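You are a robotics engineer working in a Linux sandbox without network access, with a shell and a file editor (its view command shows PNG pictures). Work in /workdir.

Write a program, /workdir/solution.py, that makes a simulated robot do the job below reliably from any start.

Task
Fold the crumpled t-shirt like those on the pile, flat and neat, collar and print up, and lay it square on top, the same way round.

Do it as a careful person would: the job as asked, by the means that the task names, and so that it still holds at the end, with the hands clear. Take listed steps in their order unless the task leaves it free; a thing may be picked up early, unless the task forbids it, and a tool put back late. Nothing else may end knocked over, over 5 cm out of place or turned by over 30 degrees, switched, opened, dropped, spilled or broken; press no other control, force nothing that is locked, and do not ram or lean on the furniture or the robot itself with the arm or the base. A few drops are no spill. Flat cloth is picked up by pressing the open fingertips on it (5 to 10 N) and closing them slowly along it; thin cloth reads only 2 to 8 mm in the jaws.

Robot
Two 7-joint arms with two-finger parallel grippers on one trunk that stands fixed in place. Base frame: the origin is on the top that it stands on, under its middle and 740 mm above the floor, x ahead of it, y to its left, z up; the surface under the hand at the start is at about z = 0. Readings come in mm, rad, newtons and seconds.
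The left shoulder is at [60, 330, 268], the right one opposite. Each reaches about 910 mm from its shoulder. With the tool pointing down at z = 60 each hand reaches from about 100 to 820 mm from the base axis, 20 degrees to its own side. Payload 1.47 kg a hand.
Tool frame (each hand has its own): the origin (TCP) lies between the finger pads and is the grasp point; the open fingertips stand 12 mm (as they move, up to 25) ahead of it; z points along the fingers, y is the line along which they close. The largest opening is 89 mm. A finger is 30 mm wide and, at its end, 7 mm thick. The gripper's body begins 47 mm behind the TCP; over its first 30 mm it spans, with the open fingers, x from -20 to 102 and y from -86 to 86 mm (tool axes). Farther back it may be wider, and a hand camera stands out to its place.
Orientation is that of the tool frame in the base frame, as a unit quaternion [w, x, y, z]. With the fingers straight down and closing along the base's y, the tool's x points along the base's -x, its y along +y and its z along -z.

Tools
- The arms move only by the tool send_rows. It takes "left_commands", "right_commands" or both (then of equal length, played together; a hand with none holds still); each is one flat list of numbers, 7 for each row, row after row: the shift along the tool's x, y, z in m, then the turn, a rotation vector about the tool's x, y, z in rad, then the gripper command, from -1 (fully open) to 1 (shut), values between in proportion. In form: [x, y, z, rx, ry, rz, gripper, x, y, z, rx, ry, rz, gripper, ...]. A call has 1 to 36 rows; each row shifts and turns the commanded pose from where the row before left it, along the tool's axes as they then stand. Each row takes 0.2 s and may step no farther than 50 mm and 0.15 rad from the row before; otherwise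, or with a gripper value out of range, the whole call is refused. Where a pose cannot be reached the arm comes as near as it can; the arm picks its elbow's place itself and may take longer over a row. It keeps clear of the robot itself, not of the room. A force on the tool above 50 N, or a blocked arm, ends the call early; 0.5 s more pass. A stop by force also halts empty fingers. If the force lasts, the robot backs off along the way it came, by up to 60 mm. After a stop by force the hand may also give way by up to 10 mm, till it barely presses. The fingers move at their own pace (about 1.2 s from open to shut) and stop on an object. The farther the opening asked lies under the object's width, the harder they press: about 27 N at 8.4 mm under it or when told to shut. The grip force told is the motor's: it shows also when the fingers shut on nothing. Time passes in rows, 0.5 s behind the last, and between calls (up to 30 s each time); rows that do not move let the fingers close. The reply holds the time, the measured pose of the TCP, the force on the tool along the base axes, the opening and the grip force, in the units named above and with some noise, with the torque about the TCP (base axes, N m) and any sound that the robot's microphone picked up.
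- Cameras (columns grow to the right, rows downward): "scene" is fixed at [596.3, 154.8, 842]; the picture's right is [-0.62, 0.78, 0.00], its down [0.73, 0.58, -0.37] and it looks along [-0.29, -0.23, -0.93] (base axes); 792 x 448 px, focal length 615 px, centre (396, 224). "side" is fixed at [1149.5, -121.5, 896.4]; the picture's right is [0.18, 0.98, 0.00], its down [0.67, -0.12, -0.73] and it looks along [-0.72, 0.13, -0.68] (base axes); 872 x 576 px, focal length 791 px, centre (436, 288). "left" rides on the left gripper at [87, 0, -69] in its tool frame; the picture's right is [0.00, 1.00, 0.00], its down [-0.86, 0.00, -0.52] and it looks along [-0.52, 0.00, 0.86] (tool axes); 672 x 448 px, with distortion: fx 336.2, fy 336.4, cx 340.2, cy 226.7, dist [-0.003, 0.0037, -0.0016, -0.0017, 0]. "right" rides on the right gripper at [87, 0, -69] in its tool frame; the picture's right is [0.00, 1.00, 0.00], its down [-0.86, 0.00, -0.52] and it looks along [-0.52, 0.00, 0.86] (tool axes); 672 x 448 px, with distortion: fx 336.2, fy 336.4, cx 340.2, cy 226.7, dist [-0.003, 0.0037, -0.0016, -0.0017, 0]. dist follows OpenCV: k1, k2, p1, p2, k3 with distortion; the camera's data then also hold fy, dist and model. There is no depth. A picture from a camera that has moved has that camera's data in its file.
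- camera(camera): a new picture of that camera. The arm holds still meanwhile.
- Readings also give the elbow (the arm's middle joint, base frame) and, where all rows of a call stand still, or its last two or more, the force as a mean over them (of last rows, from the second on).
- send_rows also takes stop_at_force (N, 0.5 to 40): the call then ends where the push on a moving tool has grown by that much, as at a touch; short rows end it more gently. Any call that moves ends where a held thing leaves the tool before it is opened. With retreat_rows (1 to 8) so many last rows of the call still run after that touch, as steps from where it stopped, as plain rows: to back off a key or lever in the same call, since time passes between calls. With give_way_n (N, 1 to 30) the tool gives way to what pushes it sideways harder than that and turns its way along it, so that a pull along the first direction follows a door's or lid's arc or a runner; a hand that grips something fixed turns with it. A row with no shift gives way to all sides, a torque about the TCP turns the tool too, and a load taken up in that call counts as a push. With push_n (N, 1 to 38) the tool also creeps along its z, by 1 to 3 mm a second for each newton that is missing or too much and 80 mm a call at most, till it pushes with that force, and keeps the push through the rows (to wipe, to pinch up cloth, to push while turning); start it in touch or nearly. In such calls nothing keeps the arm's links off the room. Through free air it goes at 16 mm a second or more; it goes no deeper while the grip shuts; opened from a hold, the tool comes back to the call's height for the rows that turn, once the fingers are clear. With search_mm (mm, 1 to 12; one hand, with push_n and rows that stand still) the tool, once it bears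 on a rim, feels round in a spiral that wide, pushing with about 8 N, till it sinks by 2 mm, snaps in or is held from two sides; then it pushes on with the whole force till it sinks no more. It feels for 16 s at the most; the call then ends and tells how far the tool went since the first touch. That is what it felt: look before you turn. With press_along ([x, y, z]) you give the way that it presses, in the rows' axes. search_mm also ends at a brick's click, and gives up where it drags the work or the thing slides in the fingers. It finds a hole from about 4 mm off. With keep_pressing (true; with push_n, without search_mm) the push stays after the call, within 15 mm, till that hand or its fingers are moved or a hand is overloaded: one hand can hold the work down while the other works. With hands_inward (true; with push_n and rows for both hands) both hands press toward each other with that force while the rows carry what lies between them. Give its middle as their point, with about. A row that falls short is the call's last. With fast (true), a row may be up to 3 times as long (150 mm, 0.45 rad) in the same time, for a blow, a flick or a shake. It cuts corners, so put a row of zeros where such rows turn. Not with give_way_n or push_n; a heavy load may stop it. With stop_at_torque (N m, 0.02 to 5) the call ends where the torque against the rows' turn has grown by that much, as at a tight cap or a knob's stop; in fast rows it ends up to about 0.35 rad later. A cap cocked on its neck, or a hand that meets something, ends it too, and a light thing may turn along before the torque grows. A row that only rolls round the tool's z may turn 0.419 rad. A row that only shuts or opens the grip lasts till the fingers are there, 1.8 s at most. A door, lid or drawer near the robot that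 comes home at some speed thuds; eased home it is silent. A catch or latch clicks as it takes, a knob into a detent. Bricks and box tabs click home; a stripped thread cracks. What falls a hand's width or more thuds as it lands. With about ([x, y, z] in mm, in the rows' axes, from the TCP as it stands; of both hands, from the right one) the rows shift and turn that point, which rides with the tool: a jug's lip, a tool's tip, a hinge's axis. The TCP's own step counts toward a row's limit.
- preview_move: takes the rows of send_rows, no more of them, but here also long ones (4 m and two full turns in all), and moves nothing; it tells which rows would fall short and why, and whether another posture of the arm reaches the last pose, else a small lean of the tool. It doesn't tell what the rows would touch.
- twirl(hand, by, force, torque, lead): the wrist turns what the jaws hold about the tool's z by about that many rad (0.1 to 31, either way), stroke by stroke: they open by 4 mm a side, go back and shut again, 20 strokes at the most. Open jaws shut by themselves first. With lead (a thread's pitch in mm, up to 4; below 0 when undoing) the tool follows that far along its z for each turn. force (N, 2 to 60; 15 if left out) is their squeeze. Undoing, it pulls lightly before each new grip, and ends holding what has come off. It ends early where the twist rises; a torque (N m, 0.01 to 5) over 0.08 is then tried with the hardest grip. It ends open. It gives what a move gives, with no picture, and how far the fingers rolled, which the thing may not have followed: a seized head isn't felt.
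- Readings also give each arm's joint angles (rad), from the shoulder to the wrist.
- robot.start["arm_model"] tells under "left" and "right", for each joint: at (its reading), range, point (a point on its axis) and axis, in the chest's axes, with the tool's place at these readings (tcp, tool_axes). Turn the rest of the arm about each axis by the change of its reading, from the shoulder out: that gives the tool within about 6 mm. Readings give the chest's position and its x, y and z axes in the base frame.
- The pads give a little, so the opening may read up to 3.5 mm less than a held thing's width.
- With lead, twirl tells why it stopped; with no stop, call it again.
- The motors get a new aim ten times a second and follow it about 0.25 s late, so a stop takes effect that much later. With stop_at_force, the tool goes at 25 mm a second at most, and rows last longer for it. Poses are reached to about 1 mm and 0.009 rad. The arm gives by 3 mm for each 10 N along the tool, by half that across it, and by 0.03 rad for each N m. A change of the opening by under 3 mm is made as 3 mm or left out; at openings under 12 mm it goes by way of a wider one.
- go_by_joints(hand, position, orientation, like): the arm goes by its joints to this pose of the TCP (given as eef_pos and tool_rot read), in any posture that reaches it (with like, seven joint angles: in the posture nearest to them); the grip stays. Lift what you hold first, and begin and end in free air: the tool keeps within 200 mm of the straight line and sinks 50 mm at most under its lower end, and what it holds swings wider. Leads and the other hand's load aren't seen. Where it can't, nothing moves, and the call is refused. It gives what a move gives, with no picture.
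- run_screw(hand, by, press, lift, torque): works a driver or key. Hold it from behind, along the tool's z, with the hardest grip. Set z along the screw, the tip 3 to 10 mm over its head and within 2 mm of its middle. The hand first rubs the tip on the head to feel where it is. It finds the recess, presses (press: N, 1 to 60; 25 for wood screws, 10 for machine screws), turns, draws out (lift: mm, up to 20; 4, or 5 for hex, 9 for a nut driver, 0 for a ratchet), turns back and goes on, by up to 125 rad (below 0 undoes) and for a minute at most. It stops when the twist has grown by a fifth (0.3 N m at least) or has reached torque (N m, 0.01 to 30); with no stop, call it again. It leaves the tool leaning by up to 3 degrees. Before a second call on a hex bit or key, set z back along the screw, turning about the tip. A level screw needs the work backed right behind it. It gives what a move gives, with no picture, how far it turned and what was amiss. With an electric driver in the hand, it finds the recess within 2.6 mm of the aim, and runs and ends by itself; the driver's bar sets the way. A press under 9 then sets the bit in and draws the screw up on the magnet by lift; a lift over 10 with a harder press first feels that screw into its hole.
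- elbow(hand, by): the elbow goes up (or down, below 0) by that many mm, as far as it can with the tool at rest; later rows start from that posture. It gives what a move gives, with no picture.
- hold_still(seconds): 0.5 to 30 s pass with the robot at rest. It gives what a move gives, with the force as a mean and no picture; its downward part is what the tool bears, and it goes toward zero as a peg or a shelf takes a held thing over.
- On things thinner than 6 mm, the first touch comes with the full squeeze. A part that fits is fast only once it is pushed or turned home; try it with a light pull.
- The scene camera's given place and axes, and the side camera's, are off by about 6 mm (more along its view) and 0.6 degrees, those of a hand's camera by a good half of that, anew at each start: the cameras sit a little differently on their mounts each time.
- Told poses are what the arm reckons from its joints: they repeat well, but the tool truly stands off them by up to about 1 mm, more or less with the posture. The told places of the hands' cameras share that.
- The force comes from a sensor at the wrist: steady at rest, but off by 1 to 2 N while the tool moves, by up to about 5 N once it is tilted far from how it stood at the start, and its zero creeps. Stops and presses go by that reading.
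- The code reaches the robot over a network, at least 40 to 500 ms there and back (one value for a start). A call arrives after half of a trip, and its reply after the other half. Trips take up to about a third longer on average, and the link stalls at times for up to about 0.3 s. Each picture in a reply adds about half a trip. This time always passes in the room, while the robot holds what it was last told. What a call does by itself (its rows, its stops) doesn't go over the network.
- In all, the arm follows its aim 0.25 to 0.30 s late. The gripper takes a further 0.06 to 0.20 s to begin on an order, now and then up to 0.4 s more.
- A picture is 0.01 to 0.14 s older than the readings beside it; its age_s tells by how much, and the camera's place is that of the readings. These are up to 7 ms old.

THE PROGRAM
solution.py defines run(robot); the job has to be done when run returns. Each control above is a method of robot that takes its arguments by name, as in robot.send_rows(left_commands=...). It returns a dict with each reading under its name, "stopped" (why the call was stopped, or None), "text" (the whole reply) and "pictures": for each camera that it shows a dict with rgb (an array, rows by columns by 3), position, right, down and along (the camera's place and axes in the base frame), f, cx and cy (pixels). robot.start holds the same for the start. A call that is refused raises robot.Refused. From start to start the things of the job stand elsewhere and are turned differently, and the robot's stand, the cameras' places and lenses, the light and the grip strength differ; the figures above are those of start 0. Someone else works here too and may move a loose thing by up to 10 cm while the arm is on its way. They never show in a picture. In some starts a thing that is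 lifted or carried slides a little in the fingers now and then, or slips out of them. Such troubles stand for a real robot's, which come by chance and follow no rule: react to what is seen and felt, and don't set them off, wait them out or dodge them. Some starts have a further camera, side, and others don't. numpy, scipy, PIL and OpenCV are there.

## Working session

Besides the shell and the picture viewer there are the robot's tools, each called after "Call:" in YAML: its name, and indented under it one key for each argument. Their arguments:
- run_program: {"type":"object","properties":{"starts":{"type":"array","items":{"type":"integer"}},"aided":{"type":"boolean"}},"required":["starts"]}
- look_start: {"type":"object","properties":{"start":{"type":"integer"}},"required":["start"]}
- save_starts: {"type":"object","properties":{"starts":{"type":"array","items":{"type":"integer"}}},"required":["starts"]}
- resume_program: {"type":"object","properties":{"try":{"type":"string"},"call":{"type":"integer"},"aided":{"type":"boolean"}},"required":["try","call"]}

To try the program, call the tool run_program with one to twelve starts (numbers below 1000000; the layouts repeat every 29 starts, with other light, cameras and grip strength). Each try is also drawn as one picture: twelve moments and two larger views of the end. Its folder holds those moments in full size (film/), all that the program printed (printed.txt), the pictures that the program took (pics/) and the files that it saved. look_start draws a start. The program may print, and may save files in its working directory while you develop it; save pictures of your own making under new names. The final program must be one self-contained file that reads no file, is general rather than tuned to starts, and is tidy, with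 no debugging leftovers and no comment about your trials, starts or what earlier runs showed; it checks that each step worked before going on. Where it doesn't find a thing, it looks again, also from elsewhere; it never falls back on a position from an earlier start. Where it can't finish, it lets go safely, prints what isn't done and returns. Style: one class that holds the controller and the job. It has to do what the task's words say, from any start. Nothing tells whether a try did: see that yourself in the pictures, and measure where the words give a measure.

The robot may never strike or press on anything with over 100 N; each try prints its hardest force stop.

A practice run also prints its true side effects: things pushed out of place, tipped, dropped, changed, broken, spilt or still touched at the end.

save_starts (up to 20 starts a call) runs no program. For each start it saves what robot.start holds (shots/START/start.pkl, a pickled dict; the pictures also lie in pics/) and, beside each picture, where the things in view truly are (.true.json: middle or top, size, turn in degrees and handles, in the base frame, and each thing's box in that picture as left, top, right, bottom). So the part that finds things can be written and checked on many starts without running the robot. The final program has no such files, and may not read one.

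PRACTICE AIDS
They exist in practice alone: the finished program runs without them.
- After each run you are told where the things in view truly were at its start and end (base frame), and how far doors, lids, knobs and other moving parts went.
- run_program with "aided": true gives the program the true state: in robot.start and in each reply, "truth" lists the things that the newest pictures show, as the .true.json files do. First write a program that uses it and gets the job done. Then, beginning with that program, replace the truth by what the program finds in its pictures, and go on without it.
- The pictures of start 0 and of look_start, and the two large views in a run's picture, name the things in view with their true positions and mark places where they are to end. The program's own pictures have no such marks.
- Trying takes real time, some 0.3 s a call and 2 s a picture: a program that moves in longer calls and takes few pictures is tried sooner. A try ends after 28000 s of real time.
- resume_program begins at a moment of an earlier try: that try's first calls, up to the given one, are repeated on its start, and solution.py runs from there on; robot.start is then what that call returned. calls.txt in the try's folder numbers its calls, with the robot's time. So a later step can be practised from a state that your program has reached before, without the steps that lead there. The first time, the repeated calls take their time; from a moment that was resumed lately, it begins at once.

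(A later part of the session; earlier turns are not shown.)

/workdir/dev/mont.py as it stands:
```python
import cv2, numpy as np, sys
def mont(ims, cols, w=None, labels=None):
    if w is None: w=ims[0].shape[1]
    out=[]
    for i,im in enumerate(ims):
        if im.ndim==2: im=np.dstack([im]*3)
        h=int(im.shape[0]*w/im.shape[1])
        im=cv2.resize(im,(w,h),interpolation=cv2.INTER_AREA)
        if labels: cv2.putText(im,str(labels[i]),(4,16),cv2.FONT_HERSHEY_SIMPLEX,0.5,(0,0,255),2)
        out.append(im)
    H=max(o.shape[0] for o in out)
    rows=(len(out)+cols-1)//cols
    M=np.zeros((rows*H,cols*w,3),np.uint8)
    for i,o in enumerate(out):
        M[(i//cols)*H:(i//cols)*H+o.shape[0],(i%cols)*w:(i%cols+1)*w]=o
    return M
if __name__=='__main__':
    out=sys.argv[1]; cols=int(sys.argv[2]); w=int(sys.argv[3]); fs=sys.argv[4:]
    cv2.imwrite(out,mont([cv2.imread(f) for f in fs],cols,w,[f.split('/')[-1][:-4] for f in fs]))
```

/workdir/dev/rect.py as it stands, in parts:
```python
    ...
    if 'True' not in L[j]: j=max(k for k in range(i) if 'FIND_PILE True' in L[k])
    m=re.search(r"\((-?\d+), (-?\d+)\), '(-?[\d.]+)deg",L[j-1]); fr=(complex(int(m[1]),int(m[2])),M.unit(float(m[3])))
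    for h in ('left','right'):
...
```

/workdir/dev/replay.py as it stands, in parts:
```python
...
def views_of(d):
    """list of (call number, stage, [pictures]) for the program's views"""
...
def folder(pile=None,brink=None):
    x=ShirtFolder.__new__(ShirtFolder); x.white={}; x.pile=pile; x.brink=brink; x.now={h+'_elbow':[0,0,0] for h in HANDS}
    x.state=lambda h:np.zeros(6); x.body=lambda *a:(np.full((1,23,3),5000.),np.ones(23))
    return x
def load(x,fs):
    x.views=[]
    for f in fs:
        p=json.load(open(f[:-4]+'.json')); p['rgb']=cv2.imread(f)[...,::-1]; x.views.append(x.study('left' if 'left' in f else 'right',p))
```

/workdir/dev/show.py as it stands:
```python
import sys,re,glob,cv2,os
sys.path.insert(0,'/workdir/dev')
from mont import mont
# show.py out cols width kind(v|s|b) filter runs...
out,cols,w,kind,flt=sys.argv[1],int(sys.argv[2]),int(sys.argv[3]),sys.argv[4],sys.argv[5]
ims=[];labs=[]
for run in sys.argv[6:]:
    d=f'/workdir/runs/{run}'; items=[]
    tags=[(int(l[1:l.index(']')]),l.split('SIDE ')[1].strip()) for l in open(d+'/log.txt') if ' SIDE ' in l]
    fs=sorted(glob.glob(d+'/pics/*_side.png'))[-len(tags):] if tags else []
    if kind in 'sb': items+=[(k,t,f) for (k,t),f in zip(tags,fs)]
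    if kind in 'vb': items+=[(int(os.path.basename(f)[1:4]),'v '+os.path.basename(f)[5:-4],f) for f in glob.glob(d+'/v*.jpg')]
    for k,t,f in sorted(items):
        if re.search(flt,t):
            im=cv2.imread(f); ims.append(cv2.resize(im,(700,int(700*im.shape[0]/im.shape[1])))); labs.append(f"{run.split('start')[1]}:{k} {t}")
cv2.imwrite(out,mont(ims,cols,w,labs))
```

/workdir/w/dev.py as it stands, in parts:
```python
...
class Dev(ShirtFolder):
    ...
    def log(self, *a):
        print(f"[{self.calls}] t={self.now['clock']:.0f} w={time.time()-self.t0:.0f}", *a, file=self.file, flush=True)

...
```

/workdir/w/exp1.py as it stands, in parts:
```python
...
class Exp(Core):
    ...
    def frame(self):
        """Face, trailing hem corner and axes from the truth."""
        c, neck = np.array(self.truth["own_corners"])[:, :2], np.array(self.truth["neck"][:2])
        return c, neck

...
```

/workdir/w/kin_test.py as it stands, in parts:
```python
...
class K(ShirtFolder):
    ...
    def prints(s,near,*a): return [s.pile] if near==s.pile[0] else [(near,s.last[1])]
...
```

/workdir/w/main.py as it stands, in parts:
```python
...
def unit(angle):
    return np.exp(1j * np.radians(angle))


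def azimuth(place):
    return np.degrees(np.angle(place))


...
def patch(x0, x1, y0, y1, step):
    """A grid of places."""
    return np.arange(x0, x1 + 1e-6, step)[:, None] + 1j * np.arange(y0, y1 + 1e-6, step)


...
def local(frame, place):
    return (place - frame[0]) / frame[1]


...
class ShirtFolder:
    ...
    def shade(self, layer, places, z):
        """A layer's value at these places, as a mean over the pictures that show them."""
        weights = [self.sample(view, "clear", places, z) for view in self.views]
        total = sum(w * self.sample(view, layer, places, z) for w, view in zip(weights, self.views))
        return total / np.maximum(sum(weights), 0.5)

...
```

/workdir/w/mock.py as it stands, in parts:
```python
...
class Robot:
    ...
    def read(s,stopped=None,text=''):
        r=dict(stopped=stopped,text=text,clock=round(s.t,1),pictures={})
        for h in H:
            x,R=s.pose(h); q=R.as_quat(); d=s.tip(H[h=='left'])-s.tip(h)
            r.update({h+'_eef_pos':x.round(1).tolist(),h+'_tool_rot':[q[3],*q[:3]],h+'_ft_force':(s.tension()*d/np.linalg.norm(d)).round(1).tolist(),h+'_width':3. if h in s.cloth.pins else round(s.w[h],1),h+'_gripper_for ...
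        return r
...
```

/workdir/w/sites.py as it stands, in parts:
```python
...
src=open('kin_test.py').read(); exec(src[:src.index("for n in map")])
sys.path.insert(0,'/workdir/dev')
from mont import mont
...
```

```bash
cd /workdir; python3 /tmp/h.py 023 3 4 8 10 16 24 | cut -c1-150
```

```text
runs/023_start3/log.txt
   [4] t=8 w=14 ===== take_lobe
   [8] t=15 pinch r 445,-91 S2:36/H1:84
   [10] t=23 w=94 ===== take_lowest
   [14] t=36 pinch l 495,14 H0:39/S3:193
   [18] t=54 w=508 ===== take_tip
   [20] t=57   HANG l H0:41/H1:402 w=4.4 r S2:31/N:323 w=4.1 span 694 z 503 210 481 54 190
   [26] t=68 pinch l 425,152 S3:27/H1:125
   [30] t=89 w=993 ===== take_hem
   [32] t=91   HANG l S3:19/N:357 w=4.1 r S2:31/N:337 w=4.1 span 621 z 73 127 570 584 422
   [44] t=111 pinch l 365,238 H0:49/S3:125 r 287,-178 H1:48/S2:195
   [50] t=136   HANG l H0:41/H1:372 w=3.6 r H1:34/H0:374 w=3.6 span 404 z 712 698 206 188 86
   [53] t=140 PRINTS [[(449, 1), '-0.5deg']]
   [56] t=148 w=1740 ===== halve
   [68] t=180 w=2103 ===== draw_pile
   [78] t=203 w=2136 ===== tuck
   [91] t=239 w=2612 ===== inspect
   [95] t=248 w=2627 ===== pat (-120-75j) 0 89
   [101] t=258 w=2712 ===== inspect
   [105] t=261 w=2720 ===== pat (-118-112j) 0 16
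   [111] t=271 w=2781 ===== inspect
   [115] t=275 w=2789 ===== recover
   [121] t=283 w=2799 ===== take_lobe
   [130] t=293 w=2816 ===== take_back
   [134] t=302 pinch r 460,313 H0:71/N:108
   [136] t=312 w=2926 ===== slide_pile
   [147] t=340 w=3318 ===== take_lowest
   [151] t=354 w=3517 FAILED the shirt is not in sight
   [152] t=354 w=3523 ===== recover
   [155] t=360 w=3594 ===== take_lowest
   [159] t=374 w=3795 FAILED the shirt is not in sight
   [160] t=374 w=3801 ===== recover
runs/023_start4/log.txt
   [4] t=8 w=13 ===== take_lobe
   [8] t=14 pinch r 385,-157 S2:31/H1:88
   [10] t=26 w=162 ===== take_lowest
   [14] t=40 pinch l 453,53 H0:44/S3:148
   [18] t=56 w=540 ===== take_tip
   [20] t=59   HANG l H0:40/H1:399 w=4.4 r S2:27/N:346 w=4.0 span 714 z 511 216 477 37 170
   [26] t=70 pinch l 464,75 S3:27/H1:138
   [30] t=91 w=1002 ===== take_hem
   [32] t=93   HANG l S3:26/N:350 w=4.0 r S2:29/N:350 w=4.0 span 636 z 71 113 569 584 431
   [44] t=111 pinch r 310,-224 H1:33/S2:171 l 258,210 H0:50/S3:309
   [51] t=149   HANG l H0:37/H1:413 w=2.3 r H1:32/H0:437 w=3.6 span 423 z 661 682 190 169 62
   [54] t=153 PRINTS [[(440, 32), '-11.9deg']]
   [57] t=160 w=1805 ===== halve
   [69] t=188 w=2098 ===== draw_pile
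   [79] t=209 w=2131 ===== tuck
   [92] t=246 w=2581 ===== inspect
   [96] t=253 w=2593 ===== pat (-77-115j) 90 89
   [102] t=262 w=2663 ===== inspect
   [106] t=266 w=2672 ===== pat (-120-75j) 0 89
   [112] t=275 w=2730 ===== inspect
   [116] t=278 w=2735 ===== recover
   [122] t=286 w=2746 ===== take_lobe
   [131] t=294 w=2761 ===== take_back
   [135] t=301 pinch r 367,216 H0:104/S2:110
   [137] t=312 w=2892 ===== slide_pile
   [148] t=336 w=3213 ===== take_lowest
   [152] t=348 w=3369 FAILED the shirt is not in sight
   [153] t=348 w=3374 ===== recover
   [156] t=354 w=3459 ===== take_lowest
   [160] t=368 w=3645 FAILED the shirt is not in sight
   [161] t=368 w=3651 ===== recover
   [164] t=374 w=3734 ===== take_lowest
runs/023_start8/log.txt
   [4] t=7 w=13 ===== take_lobe
   [8] t=15 pinch r 346,-139 S2:31/H1:88
   [10] t=24 w=103 ===== take_lowest
   [14] t=38 pinch l 394,1 H0:40/S3:171
   [18] t=55 w=542 ===== take_tip
   [20] t=58   HANG l H0:42/H1:395 w=4.0 r S2:26/N:326 w=4.0 span 711 z 508 223 482 61 192
   [26] t=69 pinch l 388,-7 S3:33/H1:123
   [30] t=86 w=939 ===== take_hem
   [32] t=88   HANG l S3:30/N:339 w=3.6 r S2:26/N:337 w=4.0 span 608 z 85 124 570 579 427
   [44] t=107 pinch r 361,-245 H1:30/S2:141 l 296,179 H0:50/S3:245
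   [50] t=134   HANG l H0:34/H1:410 w=3.6 r H1:19/H0:395 w=4.3 span 405 z 695 678 221 190 89
   [53] t=138 PRINTS [[(415, -5), '-16.0deg']]
   [56] t=146 w=1646 ===== halve
   [69] t=189 w=2146 ===== draw_pile
   [79] t=212 w=2182 ===== tuck
   [92] t=248 w=2632 ===== inspect
   [96] t=258 w=2649 ===== pat (-118-112j) 0 16
   [102] t=269 w=2751 ===== inspect
   [106] t=273 w=2758 ===== pat (-77-115j) 90 89
   [112] t=283 w=2815 ===== inspect
   [116] t=287 w=2823 ===== recover
   [122] t=296 w=2835 ===== take_lobe
   [131] t=309 w=2856 ===== take_back
   [135] t=318 pinch r 422,285 H0:67/N:110
   [137] t=329 w=3000 ===== slide_pile
   [148] t=357 w=3318 ===== take_lowest
   [152] t=370 w=3495 FAILED the shirt is not in sight
   [153] t=370 w=3501 ===== recover
   [156] t=377 w=3559 ===== take_lowest
runs/023_start10/log.txt
   [4] t=7 w=14 ===== take_lobe
   [8] t=14 pinch r 356,-109 S2:35/H1:86
   [10] t=23 w=116 ===== slide_pile
   [21] t=48 w=411 ===== take_lowest
   [25] t=60 pinch l 309,-15 H0:39/S3:127
   [29] t=77 w=770 ===== take_tip
   [31] t=80   HANG l H0:47/H1:243 w=3.6 r S2:36/N:315 w=3.9 span 679 z 495 381 485 48 189
   [37] t=92 pinch l 426,76 S3:33/H1:122
   [41] t=111 w=1236 ===== take_hem
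   [43] t=113   HANG l S3:34/N:353 w=3.6 r S2:36/N:308 w=3.9 span 589 z 72 105 560 581 428
   [55] t=134 pinch r 266,-236 H1:39/S2:268 l 254,197 H0:38/S2:296
   [62] t=168   HANG l H0:27/H1:432 w=3.1 r H1:39/H0:422 w=2.5 span 424 z 704 657 165 169 53
   [65] t=171 PRINTS [[(487, 134), '-18.5deg']]
   [68] t=178 w=1971 ===== halve
   [80] t=208 w=2234 FAILED a pinch stays empty
   [81] t=208 w=2237 ===== recover
   [84] t=215 w=2394 ===== take_lowest
   [88] t=229 pinch l 317,-174 S3:33/H0:66
   [93] t=251 w=2917 ===== take_lowest
   [97] t=264 pinch r 224,84 S2:24/N:317
   [101] t=284 w=3298 ===== take_tip
   [103] t=288   HANG l S3:28/H0:58 w=3.9 r S2:9/N:362 w=5.3 span 681 z 444 167 485 483 382
   [109] t=299 pinch r 352,157 H1:38/N:54
   [113] t=319 w=3741 ===== take_tip
   [115] t=321   HANG l S3:25/H0:56 w=3.6 r H1:21/H0:409 w=3.6 span 460 z 573 576 53 563 231
   [121] t=332 pinch l 195,-135 S2:29/H1:334
   [126] t=352 w=4033 ===== take_lowest
   [130] t=366 pinch l 474,110 S3:26/N:156
runs/023_start16/log.txt
   [4] t=8 w=13 ===== take_lobe
   [8] t=14 pinch r 501,-59 S2:37/H1:85
   [10] t=22 w=95 ===== take_lowest
   [14] t=36 pinch l 410,99 H0:34/S3:157
   [18] t=54 w=549 ===== take_tip
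   [20] t=56   HANG l H0:22/H1:405 w=4.3 r S2:19/N:335 w=4.1 span 707 z 492 207 479 56 182
   [26] t=69 pinch l 397,186 S3:30/H1:110
   [30] t=89 w=1040 ===== take_hem
   [32] t=91   HANG l S3:29/N:358 w=3.6 r S2:18/N:334 w=4.1 span 625 z 81 103 564 574 429
   [44] t=111 pinch l 323,338 S3:38/H0:43 r 283,-133 H1:29/S2:195
   [49] t=142 w=1696 FAILED the hands don't hold the hem
   [50] t=142 w=1702 ===== recover
   [53] t=147 w=1766 ===== take_lowest
   [57] t=159 pinch l 422,-6 N:47/S3:79
   [61] t=180 w=2169 ===== take_tip
   [63] t=183   HANG l N:30/S3:98 w=3.6 r H1:25/H0:443 w=3.6 span 676 z 131 484 207 413 469
   [69] t=194 pinch l 335,386 N:46/S3:101
   [73] t=209 w=2508 ===== take_hem
   [75] t=211   HANG l N:28/S3:95 w=6.5 r H1:25/H0:439 w=3.6 span 660 z 223 572 313 510 585
   [82] t=225 w=2716 ===== take_lowest
   [86] t=238 pinch l 447,6 N:65/S3:98
   [91] t=258 w=3104 ===== take_lowest
   [95] t=271 pinch r 402,79 H1:36/H0:220
   [99] t=288 w=3467 ===== take_tip
   [101] t=290   HANG l N:49/S3:119 w=5.3 r H1:32/H0:413 w=3.6 span 687 z 153 482 183 383 451
   [107] t=302 pinch r 463,172 S2:8/H0:177
   [112] t=319 w=3853 ===== take_lowest
   [116] t=333 pinch r 435,143 H1:52/H0:212
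   [120] t=355 w=4134 ===== take_tip
   [122] t=357   HANG l N:50/S3:127 w=4.8 r H1:58/H0:428 w=2.4 span 689 z 137 440 199 385 450
   [128] t=369 pinch r 417,52 H0:33/S2:109
runs/023_start24/log.txt
   [4] t=7 w=12 ===== take_lobe
   [8] t=15 pinch r 493,-185 S2:35/H1:84
   [10] t=23 w=113 ===== take_lowest
   [14] t=39 pinch l 254,-16 H0:35/S3:206
   [18] t=59 w=575 ===== take_tip
   [20] t=62   HANG l H0:41/H1:400 w=5.1 r S2:42/N:336 w=4.0 span 699 z 488 212 492 54 177
   [26] t=72 pinch l 380,-5 S3:29/H1:109
   [30] t=92 w=1042 ===== take_hem
   [32] t=94   HANG l S3:29/N:345 w=4.4 r S2:42/N:330 w=4.0 span 603 z 77 103 564 583 425
   [44] t=113 pinch r 281,-309 H1:35/N:278 l 220,120 H0:43/S3:291
   [48] t=143 w=1675 FAILED the cloth left the right hand
   [49] t=143 w=1677 ===== recover
   [52] t=147 w=1726 ===== take_lowest
   [56] t=159 pinch r 258,-67 S2:36/N:128
   [60] t=176 w=2052 ===== take_tip
   [62] t=178   HANG l H0:32/H1:419 w=3.6 r S2:30/N:335 w=3.6 span 689 z 470 182 502 33 177
   [68] t=188 pinch r 284,5 S3:29/H1:113
   [72] t=204 w=2402 ===== take_tip
   [74] t=206   HANG l H0:32/H1:342 w=3.6 r S3:25/N:353 w=3.6 span 491 z 553 237 1 578 228
   [80] t=217 pinch l 209,-77 S2:82/N:330
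   [84] t=240 w=2849 ===== take_hem
   [86] t=242   HANG l S2:79/N:352 w=6.5 r S3:24/N:352 w=4.0 span 603 z 98 155 563 578 394
   [93] t=254 w=3053 ===== take_lowest
   [97] t=269 pinch l 359,1 H1:41/S2:123
   [101] t=288 w=3480 ===== take_tip
   [103] t=291   HANG l H1:33/H0:441 w=3.2 r S3:22/N:350 w=3.6 span 718 z 171 476 29 486 169
   [109] t=302 pinch l 443,19 S2:34/H0:196
   [113] t=317 w=3828 ===== take_hem
   [115] t=319   HANG l S2:33/N:329 w=3.6 r S3:23/N:351 w=3.6 span 620 z 77 79 582 578 437
   [127] t=337 pinch r 271,-286 H0:45/S3:220 l 240,145 H1:47/S2:276
   [137] t=371   HANG l H1:36/H0:421 w=3.6 r H0:45/H1:392 w=3.6 span 397 z 682 686 178 162 75
   [140] t=374 PRINTS []
   [140] t=374 w=4290 FAILED the shirt doesn't come to lie with its print up
   [141] t=374 w=4294 ===== recover
```

```bash
cd /workdir; python3 /tmp/h.py 023 28 30 36 40 47 55 | cut -c1-150
```

```text
runs/023_start28/log.txt
   [4] t=7 w=13 ===== take_lobe
   [8] t=14 pinch r 373,-117 S2:32/H1:87
   [10] t=22 w=114 ===== take_lowest
   [14] t=36 pinch l 379,-30 H0:45/S3:137
   [18] t=53 w=507 ===== take_tip
   [20] t=55   HANG l H0:45/H1:397 w=4.4 r S2:36/N:325 w=4.4 span 706 z 507 221 479 45 185
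   [26] t=66 pinch l 408,-9 S3:31/H1:132
   [30] t=82 w=883 ===== take_hem
   [32] t=84   HANG l S3:29/N:336 w=3.7 r S2:36/N:338 w=4.4 span 609 z 82 131 572 582 429
   [44] t=102 pinch r 368,-285 H1:26/S2:141 l 260,117 H0:49/S3:249
   [50] t=126   HANG l H0:39/H1:395 w=3.9 r H1:16/H0:379 w=3.7 span 391 z 699 691 202 180 80
   [53] t=129 PRINTS []
   [53] t=129 w=1425 FAILED the shirt doesn't come to lie with its print up
   [54] t=129 w=1433 ===== recover
   [57] t=136 w=1501 ===== take_lowest
   [61] t=151 pinch l 236,-24 S3:17/N:152
   [65] t=166 w=1849 ===== take_tip
   [67] t=169   HANG l S3:86/N:180 w=3.9 r H1:17/H0:436 w=3.7 span 689 z 139 477 128 405 317
   [73] t=180 pinch l 352,-139 S2:29/H0:101
   [77] t=196 w=2212 ===== take_tip
   [79] t=198   HANG l S2:29/N:350 w=3.7 r H1:18/H0:426 w=3.7 span 475 z 161 558 570 4 232
   [85] t=209 pinch r 220,28 S3:28/N:244
   [90] t=228 w=2609 ===== take_lowest
   [94] t=241 pinch r 333,-5 H0:44/S3:92
   [98] t=258 w=2975 ===== take_tip
   [100] t=260   HANG l S2:30/N:349 w=3.7 r H0:28/H1:373 w=5.3 span 684 z 511 213 483 33 166
   [106] t=270 pinch r 291,-224 S3:40/H1:116
   [110] t=286 w=3331 ===== take_hem
   [112] t=288   HANG l S2:30/N:340 w=3.7 r S3:34/N:339 w=3.9 span 611 z 76 76 568 583 429
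   [124] t=307 pinch r 312,-312 H0:43/S3:180 l 257,109 H1:45/N:224
   [131] t=338   HANG l H1:29/H0:426 w=3.9 r H0:45/H1:405 w=2.8 span 398 z 668 697 270 152 76
   [134] t=342 PRINTS []
   [134] t=342 w=3946 FAILED the shirt doesn't come to lie with its print up
   [135] t=342 w=3951 ===== recover
   [138] t=349 w=3996 ===== take_lowest
   [142] t=364 pinch l 235,-66 S2:21/N:26
runs/023_start30/log.txt
   [4] t=8 w=11 ===== take_lobe
   [8] t=14 pinch r 226,-85 S2:28/H1:94
   [10] t=26 w=128 ===== slide_pile
   [21] t=51 w=436 ===== take_lowest
   [25] t=63 pinch l 414,159 H0:37/S3:162
   [29] t=79 w=769 ===== take_tip
   [31] t=81   HANG l H0:46/H1:412 w=4.4 r S2:19/N:326 w=4.0 span 703 z 499 195 484 69 197
   [37] t=93 pinch l 311,186 H1:55/S3:73
   [41] t=110 w=1211 ===== take_hem
   [43] t=112   HANG l H0:146/H1:295 w=4.0 r S2:19/N:335 w=4.0 span 641 z 430 337 572 234 311
   [50] t=124 w=1417 ===== take_lowest
   [54] t=138 pinch l 466,132 H0:37/S3:174
   [58] t=153 w=1782 ===== take_tip
   [60] t=156   HANG l H0:41/H1:406 w=4.0 r S2:18/N:326 w=4.0 span 706 z 495 202 485 63 196
   [66] t=167 pinch l 314,198 S3:70/H1:77
   [70] t=183 w=2199 ===== take_hem
   [72] t=185   HANG l S3:57/N:298 w=3.6 r S2:17/N:345 w=4.0 span 580 z 61 120 572 530 437
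   [84] t=203 pinch r 313,-89 H1:38/S2:135 l 238,333 H0:48/S3:277
   [97] t=243   HANG l H0:61/H1:383 w=3.2 r H1:26/H0:400 w=3.6 span 386 z 670 688 207 179 76
   [100] t=247 PRINTS [[(419, 188), '-12.8deg']]
   [103] t=255 w=3002 ===== halve
   [115] t=282 w=3513 ===== draw_pile
   [125] t=306 w=3550 ===== tuck
   [131] t=318 w=3633 FAILED the cloth left the left hand
   [132] t=318 w=3634 ===== recover
   [138] t=327 w=3647 ===== take_lobe
   [142] t=331 pinch r 453,87 N:75/H0:173
   [147] t=350 w=3797 ===== slide_pile
runs/023_start36/log.txt
   [4] t=8 w=16 ===== take_lobe
   [8] t=18 pinch r 245,-8 S2:34/H1:85
   [10] t=27 w=115 ===== slide_pile
   [21] t=54 w=419 ===== take_lowest
   [25] t=68 pinch l 469,54 H0:35/S3:182
   [29] t=88 w=788 ===== take_tip
   [31] t=91   HANG l H0:34/H1:399 w=4.0 r S2:39/N:318 w=4.0 span 701 z 504 208 475 47 192
   [37] t=104 pinch l 418,197 S3:28/H1:130
   [41] t=126 w=1308 ===== take_hem
   [43] t=128   HANG l S3:30/N:351 w=3.6 r S2:38/N:338 w=4.0 span 625 z 84 135 570 574 432
   [55] t=152 pinch r 327,-117 H1:19/S2:99 l 276,293 H0:44/S3:250
   [62] t=184   HANG l H0:33/H1:399 w=2.0 r H1:11/H0:416 w=4.0 span 404 z 671 690 209 161 76
   [65] t=189 PRINTS [[(458, 151), '-15.1deg']]
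   [68] t=199 w=2126 ===== halve
   [80] t=233 w=2572 ===== draw_pile
   [90] t=258 w=2621 ===== tuck
   [103] t=302 w=3197 ===== inspect
   [107] t=313 w=3211 ===== pat (-118-112j) 0 16
   [113] t=325 w=3316 ===== inspect
   [117] t=329 w=3325 ===== pat (-77-115j) 90 89
   [123] t=342 w=3415 ===== inspect
   [127] t=346 w=3424 ===== return_pile
   [127] t=346 w=3424 ===== slide_pile
runs/023_start40/log.txt
   [4] t=8 w=12 ===== take_lobe
   [8] t=16 pinch r 441,51 S2:33/H1:88
   [10] t=24 w=87 ===== take_lowest
   [14] t=38 pinch l 448,64 H0:37/S3:152
   [18] t=57 w=509 ===== take_tip
   [20] t=60   HANG l H0:40/H1:419 w=4.0 r S2:24/N:326 w=4.0 span 714 z 512 203 483 54 192
   [26] t=75 pinch l 386,186 S3:36/H1:103
   [30] t=92 w=973 ===== take_hem
   [32] t=95   HANG l S3:32/N:349 w=3.5 r S2:24/N:340 w=4.0 span 621 z 83 121 571 577 426
   [44] t=116 pinch r 318,-139 H1:31/S2:131 l 290,289 H0:44/S3:281
   [54] t=160   HANG l H0:35/H1:393 w=3.3 r H1:20/H0:402 w=4.0 span 394 z 689 687 184 179 70
   [57] t=165 PRINTS [[(424, 145), '-8.9deg']]
   [60] t=174 w=2019 ===== halve
   [72] t=206 w=2470 ===== draw_pile
   [89] t=247 w=2534 ===== tuck
   [102] t=288 w=3041 ===== inspect
   [106] t=296 w=3053 ===== pat (-77-115j) 90 89
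   [112] t=308 w=3130 ===== inspect
   [116] t=312 w=3139 ===== pat (-120-75j) 0 89
   [122] t=323 w=3206 ===== inspect
   [126] t=327 w=3214 ===== recover
   [132] t=339 w=3228 ===== take_lobe
   [141] t=351 w=3248 ===== take_back
   [145] t=361 pinch r 365,235 H0:61/N:109
   [147] t=371 w=3359 ===== slide_pile
runs/023_start47/log.txt
   [4] t=8 w=15 ===== take_lobe
   [8] t=19 pinch r 256,-253 S3:43/H0:51
   [10] t=34 w=200 ===== take_lowest
   [14] t=49 pinch l 264,-128 S2:24/H1:62
   [19] t=74 w=677 ===== take_lowest
   [23] t=88 pinch r 366,101 H0:35/S3:99
   [27] t=110 w=1118 ===== take_tip
   [29] t=113   HANG l S2:12/N:341 w=3.6 r H0:39/H1:407 w=5.2 span 717 z 497 193 487 81 190
   [35] t=126 pinch r 389,46 S3:56/H1:58
   [39] t=148 w=1660 ===== take_hem
   [41] t=152   HANG l S2:12/N:340 w=3.6 r S3:43/N:322 w=4.0 span 617 z 66 97 566 559 455
   [53] t=174 pinch l 559,239 H1:26/S2:272 r 359,-151 H0:24/S3:223
   [59] t=202   HANG l H1:28/H0:407 w=2.4 r H0:20/H1:399 w=3.6 span 426 z 699 698 176 190 72
   [62] t=207 PRINTS []
   [62] t=207 w=2287 FAILED the shirt doesn't come to lie with its print up
   [63] t=207 w=2303 ===== recover
   [66] t=215 w=2370 ===== take_lowest
   [70] t=229 pinch l 197,1 S2:61/N:107
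   [74] t=246 w=2742 ===== take_tip
   [76] t=250   HANG l S2:56/N:286 w=3.6 r H0:23/H1:429 w=3.6 span 688 z 478 173 450 64 219
   [82] t=262 pinch l 379,16 S3:25/H1:166
   [86] t=286 w=3213 ===== take_tip
   [88] t=289   HANG l S3:25/N:353 w=3.6 r H0:17/H1:442 w=3.6 span 486 z 573 142 10 590 224
   [94] t=302 pinch r 425,135 S2:89/N:234
   [99] t=322 w=3671 ===== take_lowest
   [103] t=337 pinch r 253,142 H1:37/S2:149
   [107] t=358 w=3976 ===== take_tip
   [109] t=360   HANG l S3:26/N:353 w=3.6 r H1:27/H0:400 w=3.6 span 719 z 193 503 12 500 164
   [115] t=374 pinch r 233,56 S2:38/H0:244
runs/023_start55/log.txt
   [4] t=8 w=15 ===== take_lobe
   [8] t=17 pinch r 608,-146 S2:34/H1:86
   [10] t=26 w=117 ===== take_lowest
   [14] t=41 pinch l 437,-29 H0:36/S3:211
   [18] t=59 w=518 ===== take_tip
   [20] t=61   HANG l H0:39/H1:384 w=4.3 r S2:23/N:346 w=4.0 span 708 z 489 229 483 41 169
   [26] t=73 pinch l 381,-2 S3:38/H1:172
   [30] t=89 w=872 ===== take_hem
   [32] t=92   HANG l S3:33/N:347 w=4.0 r S2:22/N:337 w=4.0 span 623 z 79 110 572 588 436
   [44] t=114 pinch r 610,-284 H1:51/N:193 l 333,47 H0:42/S3:160
   [50] t=136   HANG l H0:34/H1:446 w=4.0 r H1:32/H0:419 w=3.6 span 433 z 663 692 204 195 85
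   [53] t=140 PRINTS []
   [53] t=140 w=1426 FAILED the shirt doesn't come to lie with its print up
   [54] t=140 w=1433 ===== recover
   [57] t=148 w=1502 ===== take_lowest
   [61] t=162 pinch l 347,-26 S3:28/N:105
   [65] t=178 w=1823 ===== take_tip
   [67] t=181   HANG l S3:148/N:178 w=4.0 r H1:33/H0:450 w=3.6 span 700 z 125 470 136 345 323
   [73] t=194 pinch l 479,-208 H0:28/S2:70
   [77] t=212 w=2202 ===== take_tip
   [79] t=215   HANG l H0:28/H1:432 w=3.6 r H1:33/H0:436 w=3.6 span 417 z 573 558 69 40 2
   [85] t=228 pinch r 207,-5 S3:30/N:175
   [90] t=246 w=2728 ===== take_lowest
   [94] t=258 pinch r 398,-72 N:29/S2:55
   [98] t=275 w=3100 ===== take_tip
   [100] t=278   HANG l H0:25/H1:422 w=3.2 r N:6/S2:69 w=7.6 span 682 z 488 171 421 215 494
   [106] t=290 pinch r 518,-212 S3:31/S2:169
   [111] t=309 w=3541 ===== take_lowest
   [115] t=322 pinch r 381,-68 S2:31/N:59
   [120] t=340 w=3902 ===== take_lowest
   [124] t=354 pinch l 569,-181 H0:47/H1:173
   [128] t=376 w=4207 ===== take_tip
```

```bash
cd /workdir; python3 dev/show.py /tmp/a.png 4 480 v 'lay_out' 023_start28 023_start55 023_start24 023_start3 023_start4 023_start8 023_start10 023_start30 023_start36 023_start40 023_start47; python3 /tmp/lo.py 023
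```

```text
023_start10 cost 42.8 dir -10.0 print (18, 5, np.float64(-8.5)) (1, -9, np.float64(-3.6)) pinch [(-126, 213), (-140, -210)] spans ['438.1', '567.6', '691.8'] fold  neck (214, -20)
023_start3 cost 9.2 dir -2.0 print (-43, -6, np.float64(1.5)) (-42, -4, np.float64(1.6)) pinch [(-180, 214), (-174, -210)] spans ['413.0', '473.3', '295.9'] fold  [122.9, '-0.1deg', 2.4] neck (144, -7)
023_start30 cost 88.2 dir -8.0 print (-39, 15, np.float64(-4.8)) (-43, 9, np.float64(-0.6)) pinch [(-176, 228), (-178, -199)] spans ['394.5', '482.0'] fold  [150.1, '-1.2deg', 1.9] neck (165, 2)
023_start36 cost 54.4 dir -6.0 print (-8, -24, np.float64(-9.1)) (-18, -23, np.float64(-5.7)) pinch [(-141, 191), (-160, -175)] spans ['414.8', '458.1', '286.0'] fold  [156.4, '-0.3deg', 1.9] neck (196, -61)
023_start4 cost 21.8 dir -14.0 print (-22, -3, np.float64(2.1)) (-28, -10, np.float64(0.4)) pinch [(-163, 195), (-162, -206)] spans ['431.4', '461.8', '302.7'] fold  [134.9, '-0.6deg', 0.7] neck (186, -29)
023_start40 cost 15.7 dir -10.0 print (-51, 4, np.float64(1.1)) (-54, 6, np.float64(1.9)) pinch [(-191, 225), (-184, -178)] spans ['408.0', '456.0', '294.0'] fold  [143.9, '-0.9deg', 1.0] neck (156, 11)
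023_start8 cost 18.7 dir -10.0 print (-52, -8, np.float64(-6.0)) (-57, -14, np.float64(-2.1)) pinch [(-187, 205), (-195, -223)] spans ['416.1', '504.0', '299.0'] fold  [143.7, '-0.1deg', 3.6] neck (149, -28)
```

View /tmp/a.png

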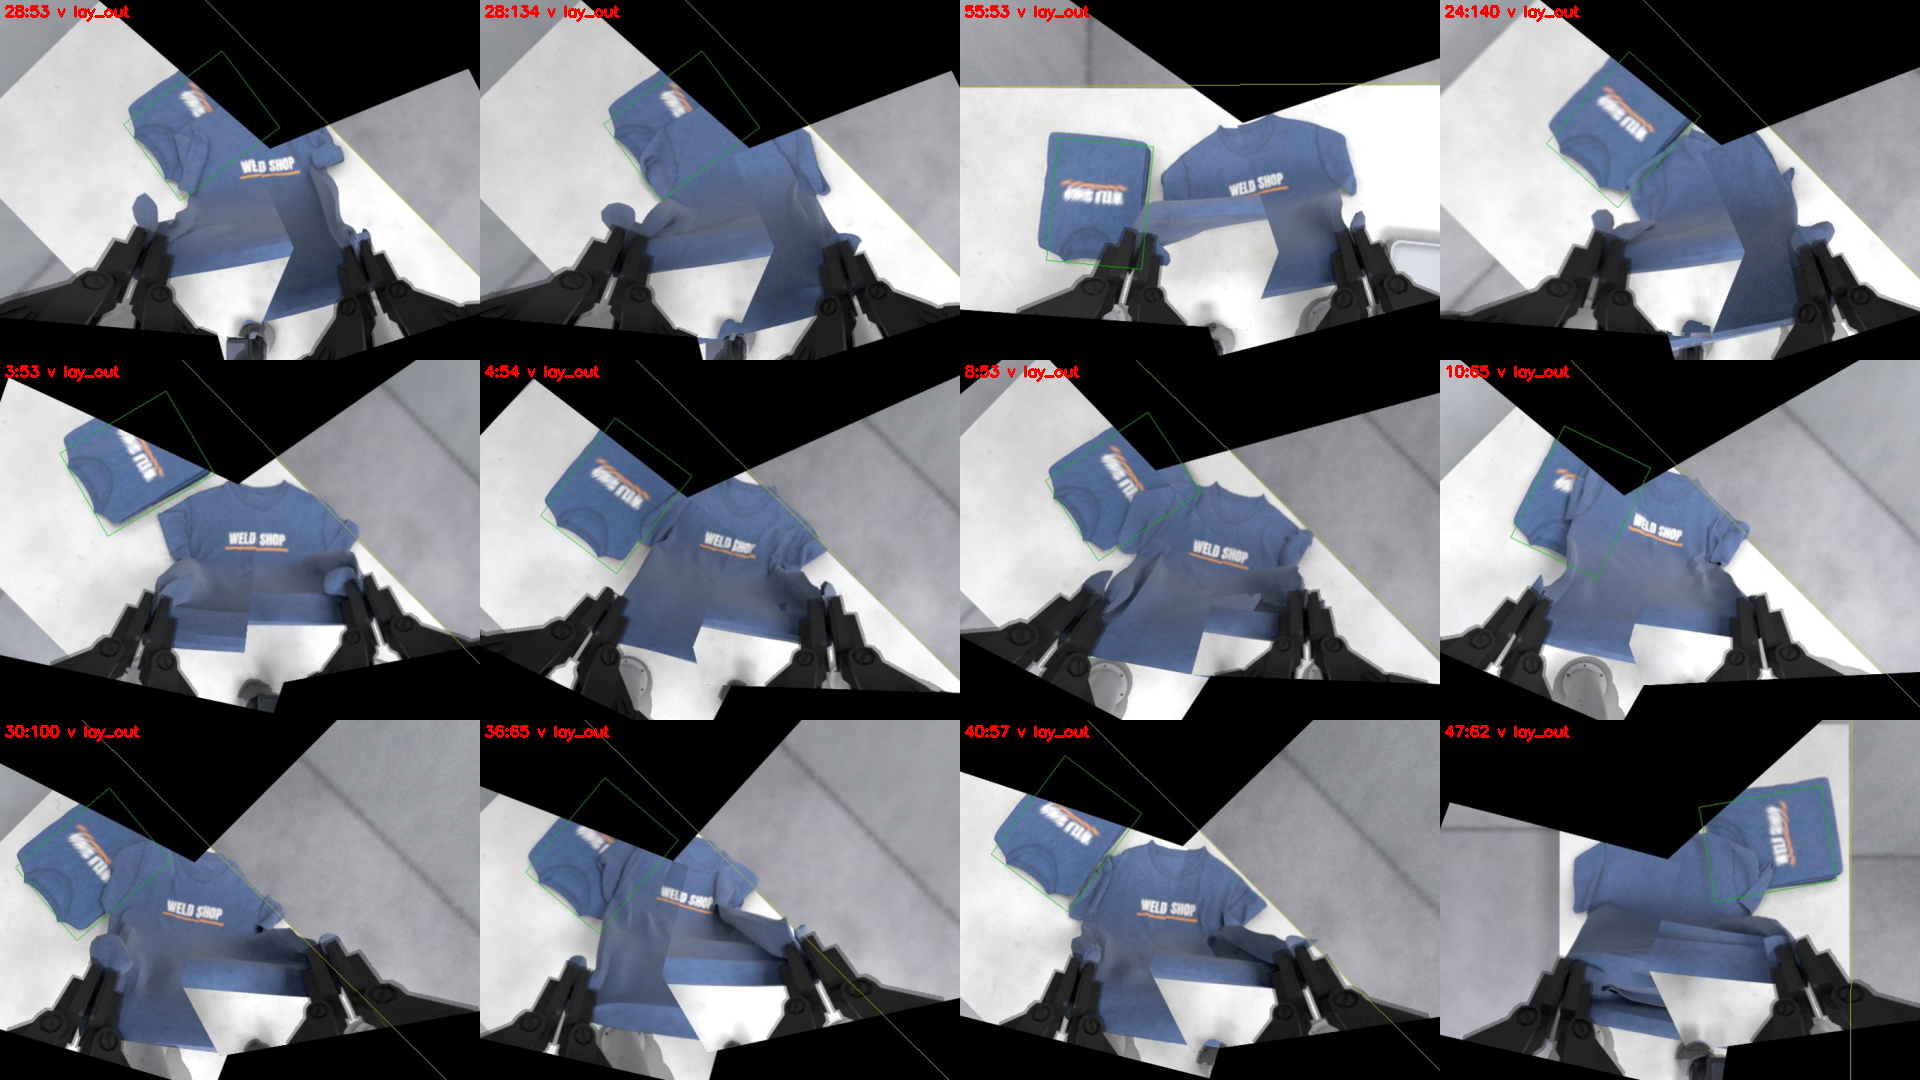

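```bash
cd /workdir; cat > /tmp/pr.py <<'P'
import sys; sys.path.insert(0,'/workdir/dev')
from replay import *
ims=[]
for f in sorted(sum((glob.glob(f'runs/{b}*/log.txt') for b in sys.argv[1:]),[])):
    L=open(f).read().split('\n'); d=f[:-8]
    fr=lambda l:(lambda m:(complex(int(m[1]),int(m[2])),unit(float(m[3]))))(re.search(r"\((-?\d+), (-?\d+)\), '(-?[\d.]+)deg",l))
    vs=views_of(d)
    for n,st,fs in vs:
        if st!='lay_out': continue
        i=max(k for k,l in enumerate(L) if l.startswith('[') and int(l[1:l.index(']')])<n and 'PLAN' in l); frame=fr(L[i])
        x=folder((5000+0j,1+0j),(5000+0j,1+0j)); load(x,vs[0][2]); load(x,fs); V=x.views; out=[]
        for views in (V,V[:1],V[1:]):
            x.views=views; out.append([(np.round(local(frame,p[0])),round(azimuth(p[1]/frame[1]))) for p in x.prints(frame[0],190,6)])
        print(d[5:],n,np.round(frame[0]),round(azimuth(frame[1])),out)
        if d[5:] in('023_start28','023_start55'): ims.append(np.hstack([v['rgb'][...,::-1] for v in V]))
if ims: cv2.imwrite('/tmp/a.png',np.vstack(ims))
P
python3 /tmp/pr.py 023 022 021 2>&1 | sed 's/np.complex128//g'
```

```text
(views differ) 021_start11 112 (474+120j) -12 [[], [], []]
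021_start11 129 (348+126j) 104 [[], [], []]
021_start12 53 (468+156j) -8 [[((-28-3j), -3)], [((-27-1j), -3)], [((-29-3j), -3)]]
021_start13 55 (498+0j) 0 [[], [], []]
021_start13 124 (498+0j) 0 [[((-29+13j), -3)], [((-24+10j), -3)], [((-34+15j), -4)]]
021_start14 110 (498-6j) 0 [[((-43-65j), -4)], [((-44-65j), -4)], [((-41-68j), -3)]]
021_start18 92 (474+78j) -12 [[], [], []]
021_start18 109 (348+126j) 104 [[((-32-47j), -112)], [((-32-47j), -112)], []]
(views differ) 021_start9 52 (498+6j) 0 [[], [], []]
022_start13 68 (474-102j) 12 [[], [], []]
022_start13 127 (498+0j) 0 [[((-55-2j), 1)], [((-50-5j), 0)], [((-60+1j), 0)]]
022_start35 54 (468+132j) -10 [[((14-18j), -6)], [((14-18j), -6)], []]
022_start40 54 (474+132j) -10 [[((-62-13j), -1)], [((-65-14j), -1)], [((-60-13j), -1)]]
022_start43 53 (498-6j) 0 [[((-33-8j), -2)], [((-31-5j), -2)], [((-36-10j), -2)]]
022_start47 65 (480+84j) -10 [[], [], []]
022_start48 64 (456+54j) -14 [[((-16+14j), -4)], [], [((-16+14j), -4)]]
022_start49 65 (462+126j) -10 [[((-10-4j), -4)], [], [((-10-5j), -4)]]
022_start51 42 (474+120j) -12 [[], [], []]
022_start51 114 (474+120j) -12 [[((-56-26j), 1)], [((-56-27j), 1)], []]
(views differ) 022_start55 77 (474-108j) 12 [[], [], []]
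022_start56 53 (498+12j) 0 [[((-44+2j), 1)], [((-44-4j), 1)], [((-44+6j), 1)]]
023_start10 65 (468+132j) -10 [[((18+5j), -9)], [], [((18+7j), -9)]]
023_start24 140 (462-60j) 14 [[], [], []]
023_start28 53 (462-30j) 14 [[], [], []]
023_start28 134 (462-30j) 14 [[], [], []]
023_start3 53 (492+6j) -2 [[((-42-7j), 1)], [((-41-6j), 2)], [((-44-8j), 1)]]
023_start30 100 (456+168j) -8 [[((-39+15j), -5)], [((-42+12j), -5)], [((-37+16j), -5)]]
023_start36 65 (468+174j) -6 [[((-7-24j), -9)], [((-7-24j), -9)], []]
023_start4 54 (462+30j) -14 [[((-22-3j), 2)], [], [((-22-3j), 2)]]
(views differ) 023_start40 57 (474+132j) -10 [[], [], []]
023_start47 62 (480+84j) -10 [[], [], []]
023_start55 53 (474-108j) 12 [[], [], []]
023_start8 53 (468-6j) -10 [[((-52-8j), -6)], [], [((-52-8j), -6)]]
```

View /tmp/a.png

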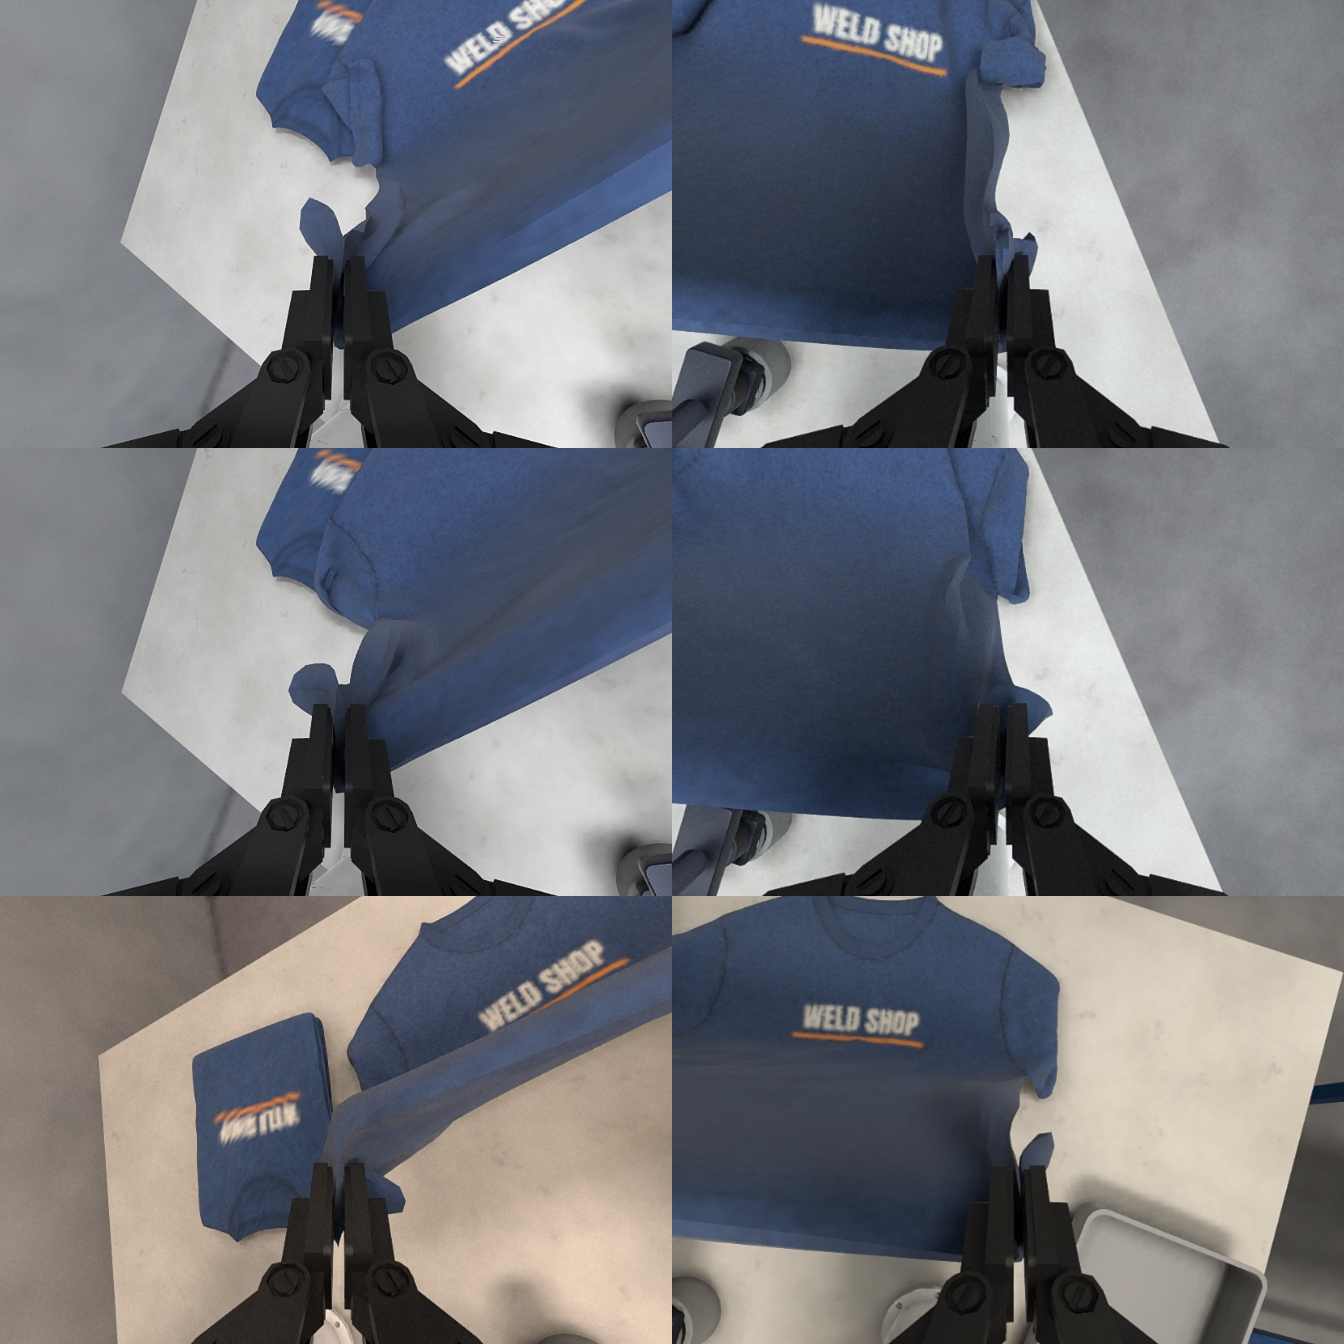

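```bash
cd /workdir; cat > /tmp/pd.py <<'P'
import sys; sys.path.insert(0,'/workdir/dev')
from replay import *
ims=[]
for d,n,near in (('runs/023_start28',53,462-30j),('runs/023_start55',53,474-108j)):
    vs=views_of(d); x=folder((5000+0j,1+0j),(5000+0j,1+0j)); load(x,vs[0][2]); print(x.white); load(x,[v for v in vs if v[0]==n][0][2]); V=x.views
    for v in V:
        ims.append(np.hstack([v['orange'],(v['cloth']+1)/2,v['clear']])*255)
    for views in (V,V[:1],V[1:]):
        x.views=views; radius=190; z=6
        places = near + patch(-radius - 110, radius + 110, -radius - 110, radius + 110, 2.5)
        orange = x.shade("orange", places, z)
        labels, count = ndimage.label(ndimage.binary_dilation(orange > 0.3, iterations=5))
        print('count',count)
        for label in range(1, count + 1):
            points, weights = places[labels == label], orange[labels == label]
            centre = np.average(points, weights=weights)
            across = unit(azimuth(np.average((points - centre) ** 2, weights=weights)) / 2)
            ends = np.percentile(((points[weights > 0.3] - centre) / across).real, [1, 99])
            text = patch(18, 46, -60, 60, 4.0)
            sides = [x.shade("pale", centre + way * text, z).mean() for way in (1j * across, -1j * across)]
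            print('  ',np.round(centre),azimuth(across),ends,sides)
cv2.imwrite('/tmp/a.png',np.vstack(ims))
P
python3 /tmp/pd.py
```

```text
{'left': array([211.49156, 210.81728, 209.37369], dtype=float32), 'right': array([201.61783, 204.01028, 201.22353], dtype=float32)}
count 0
count 0
count 0
{'left': array([199.99553, 180.23372, 161.06723], dtype=float32), 'right': array([181.71004, 172.89496, 158.05411], dtype=float32)}
count 0
count 0
count 0[ WARN:0@1.026] global loadsave.cpp:1063 imwrite_ Unsupported depth image for selected encoder is fallbacked to CV_8U.
```

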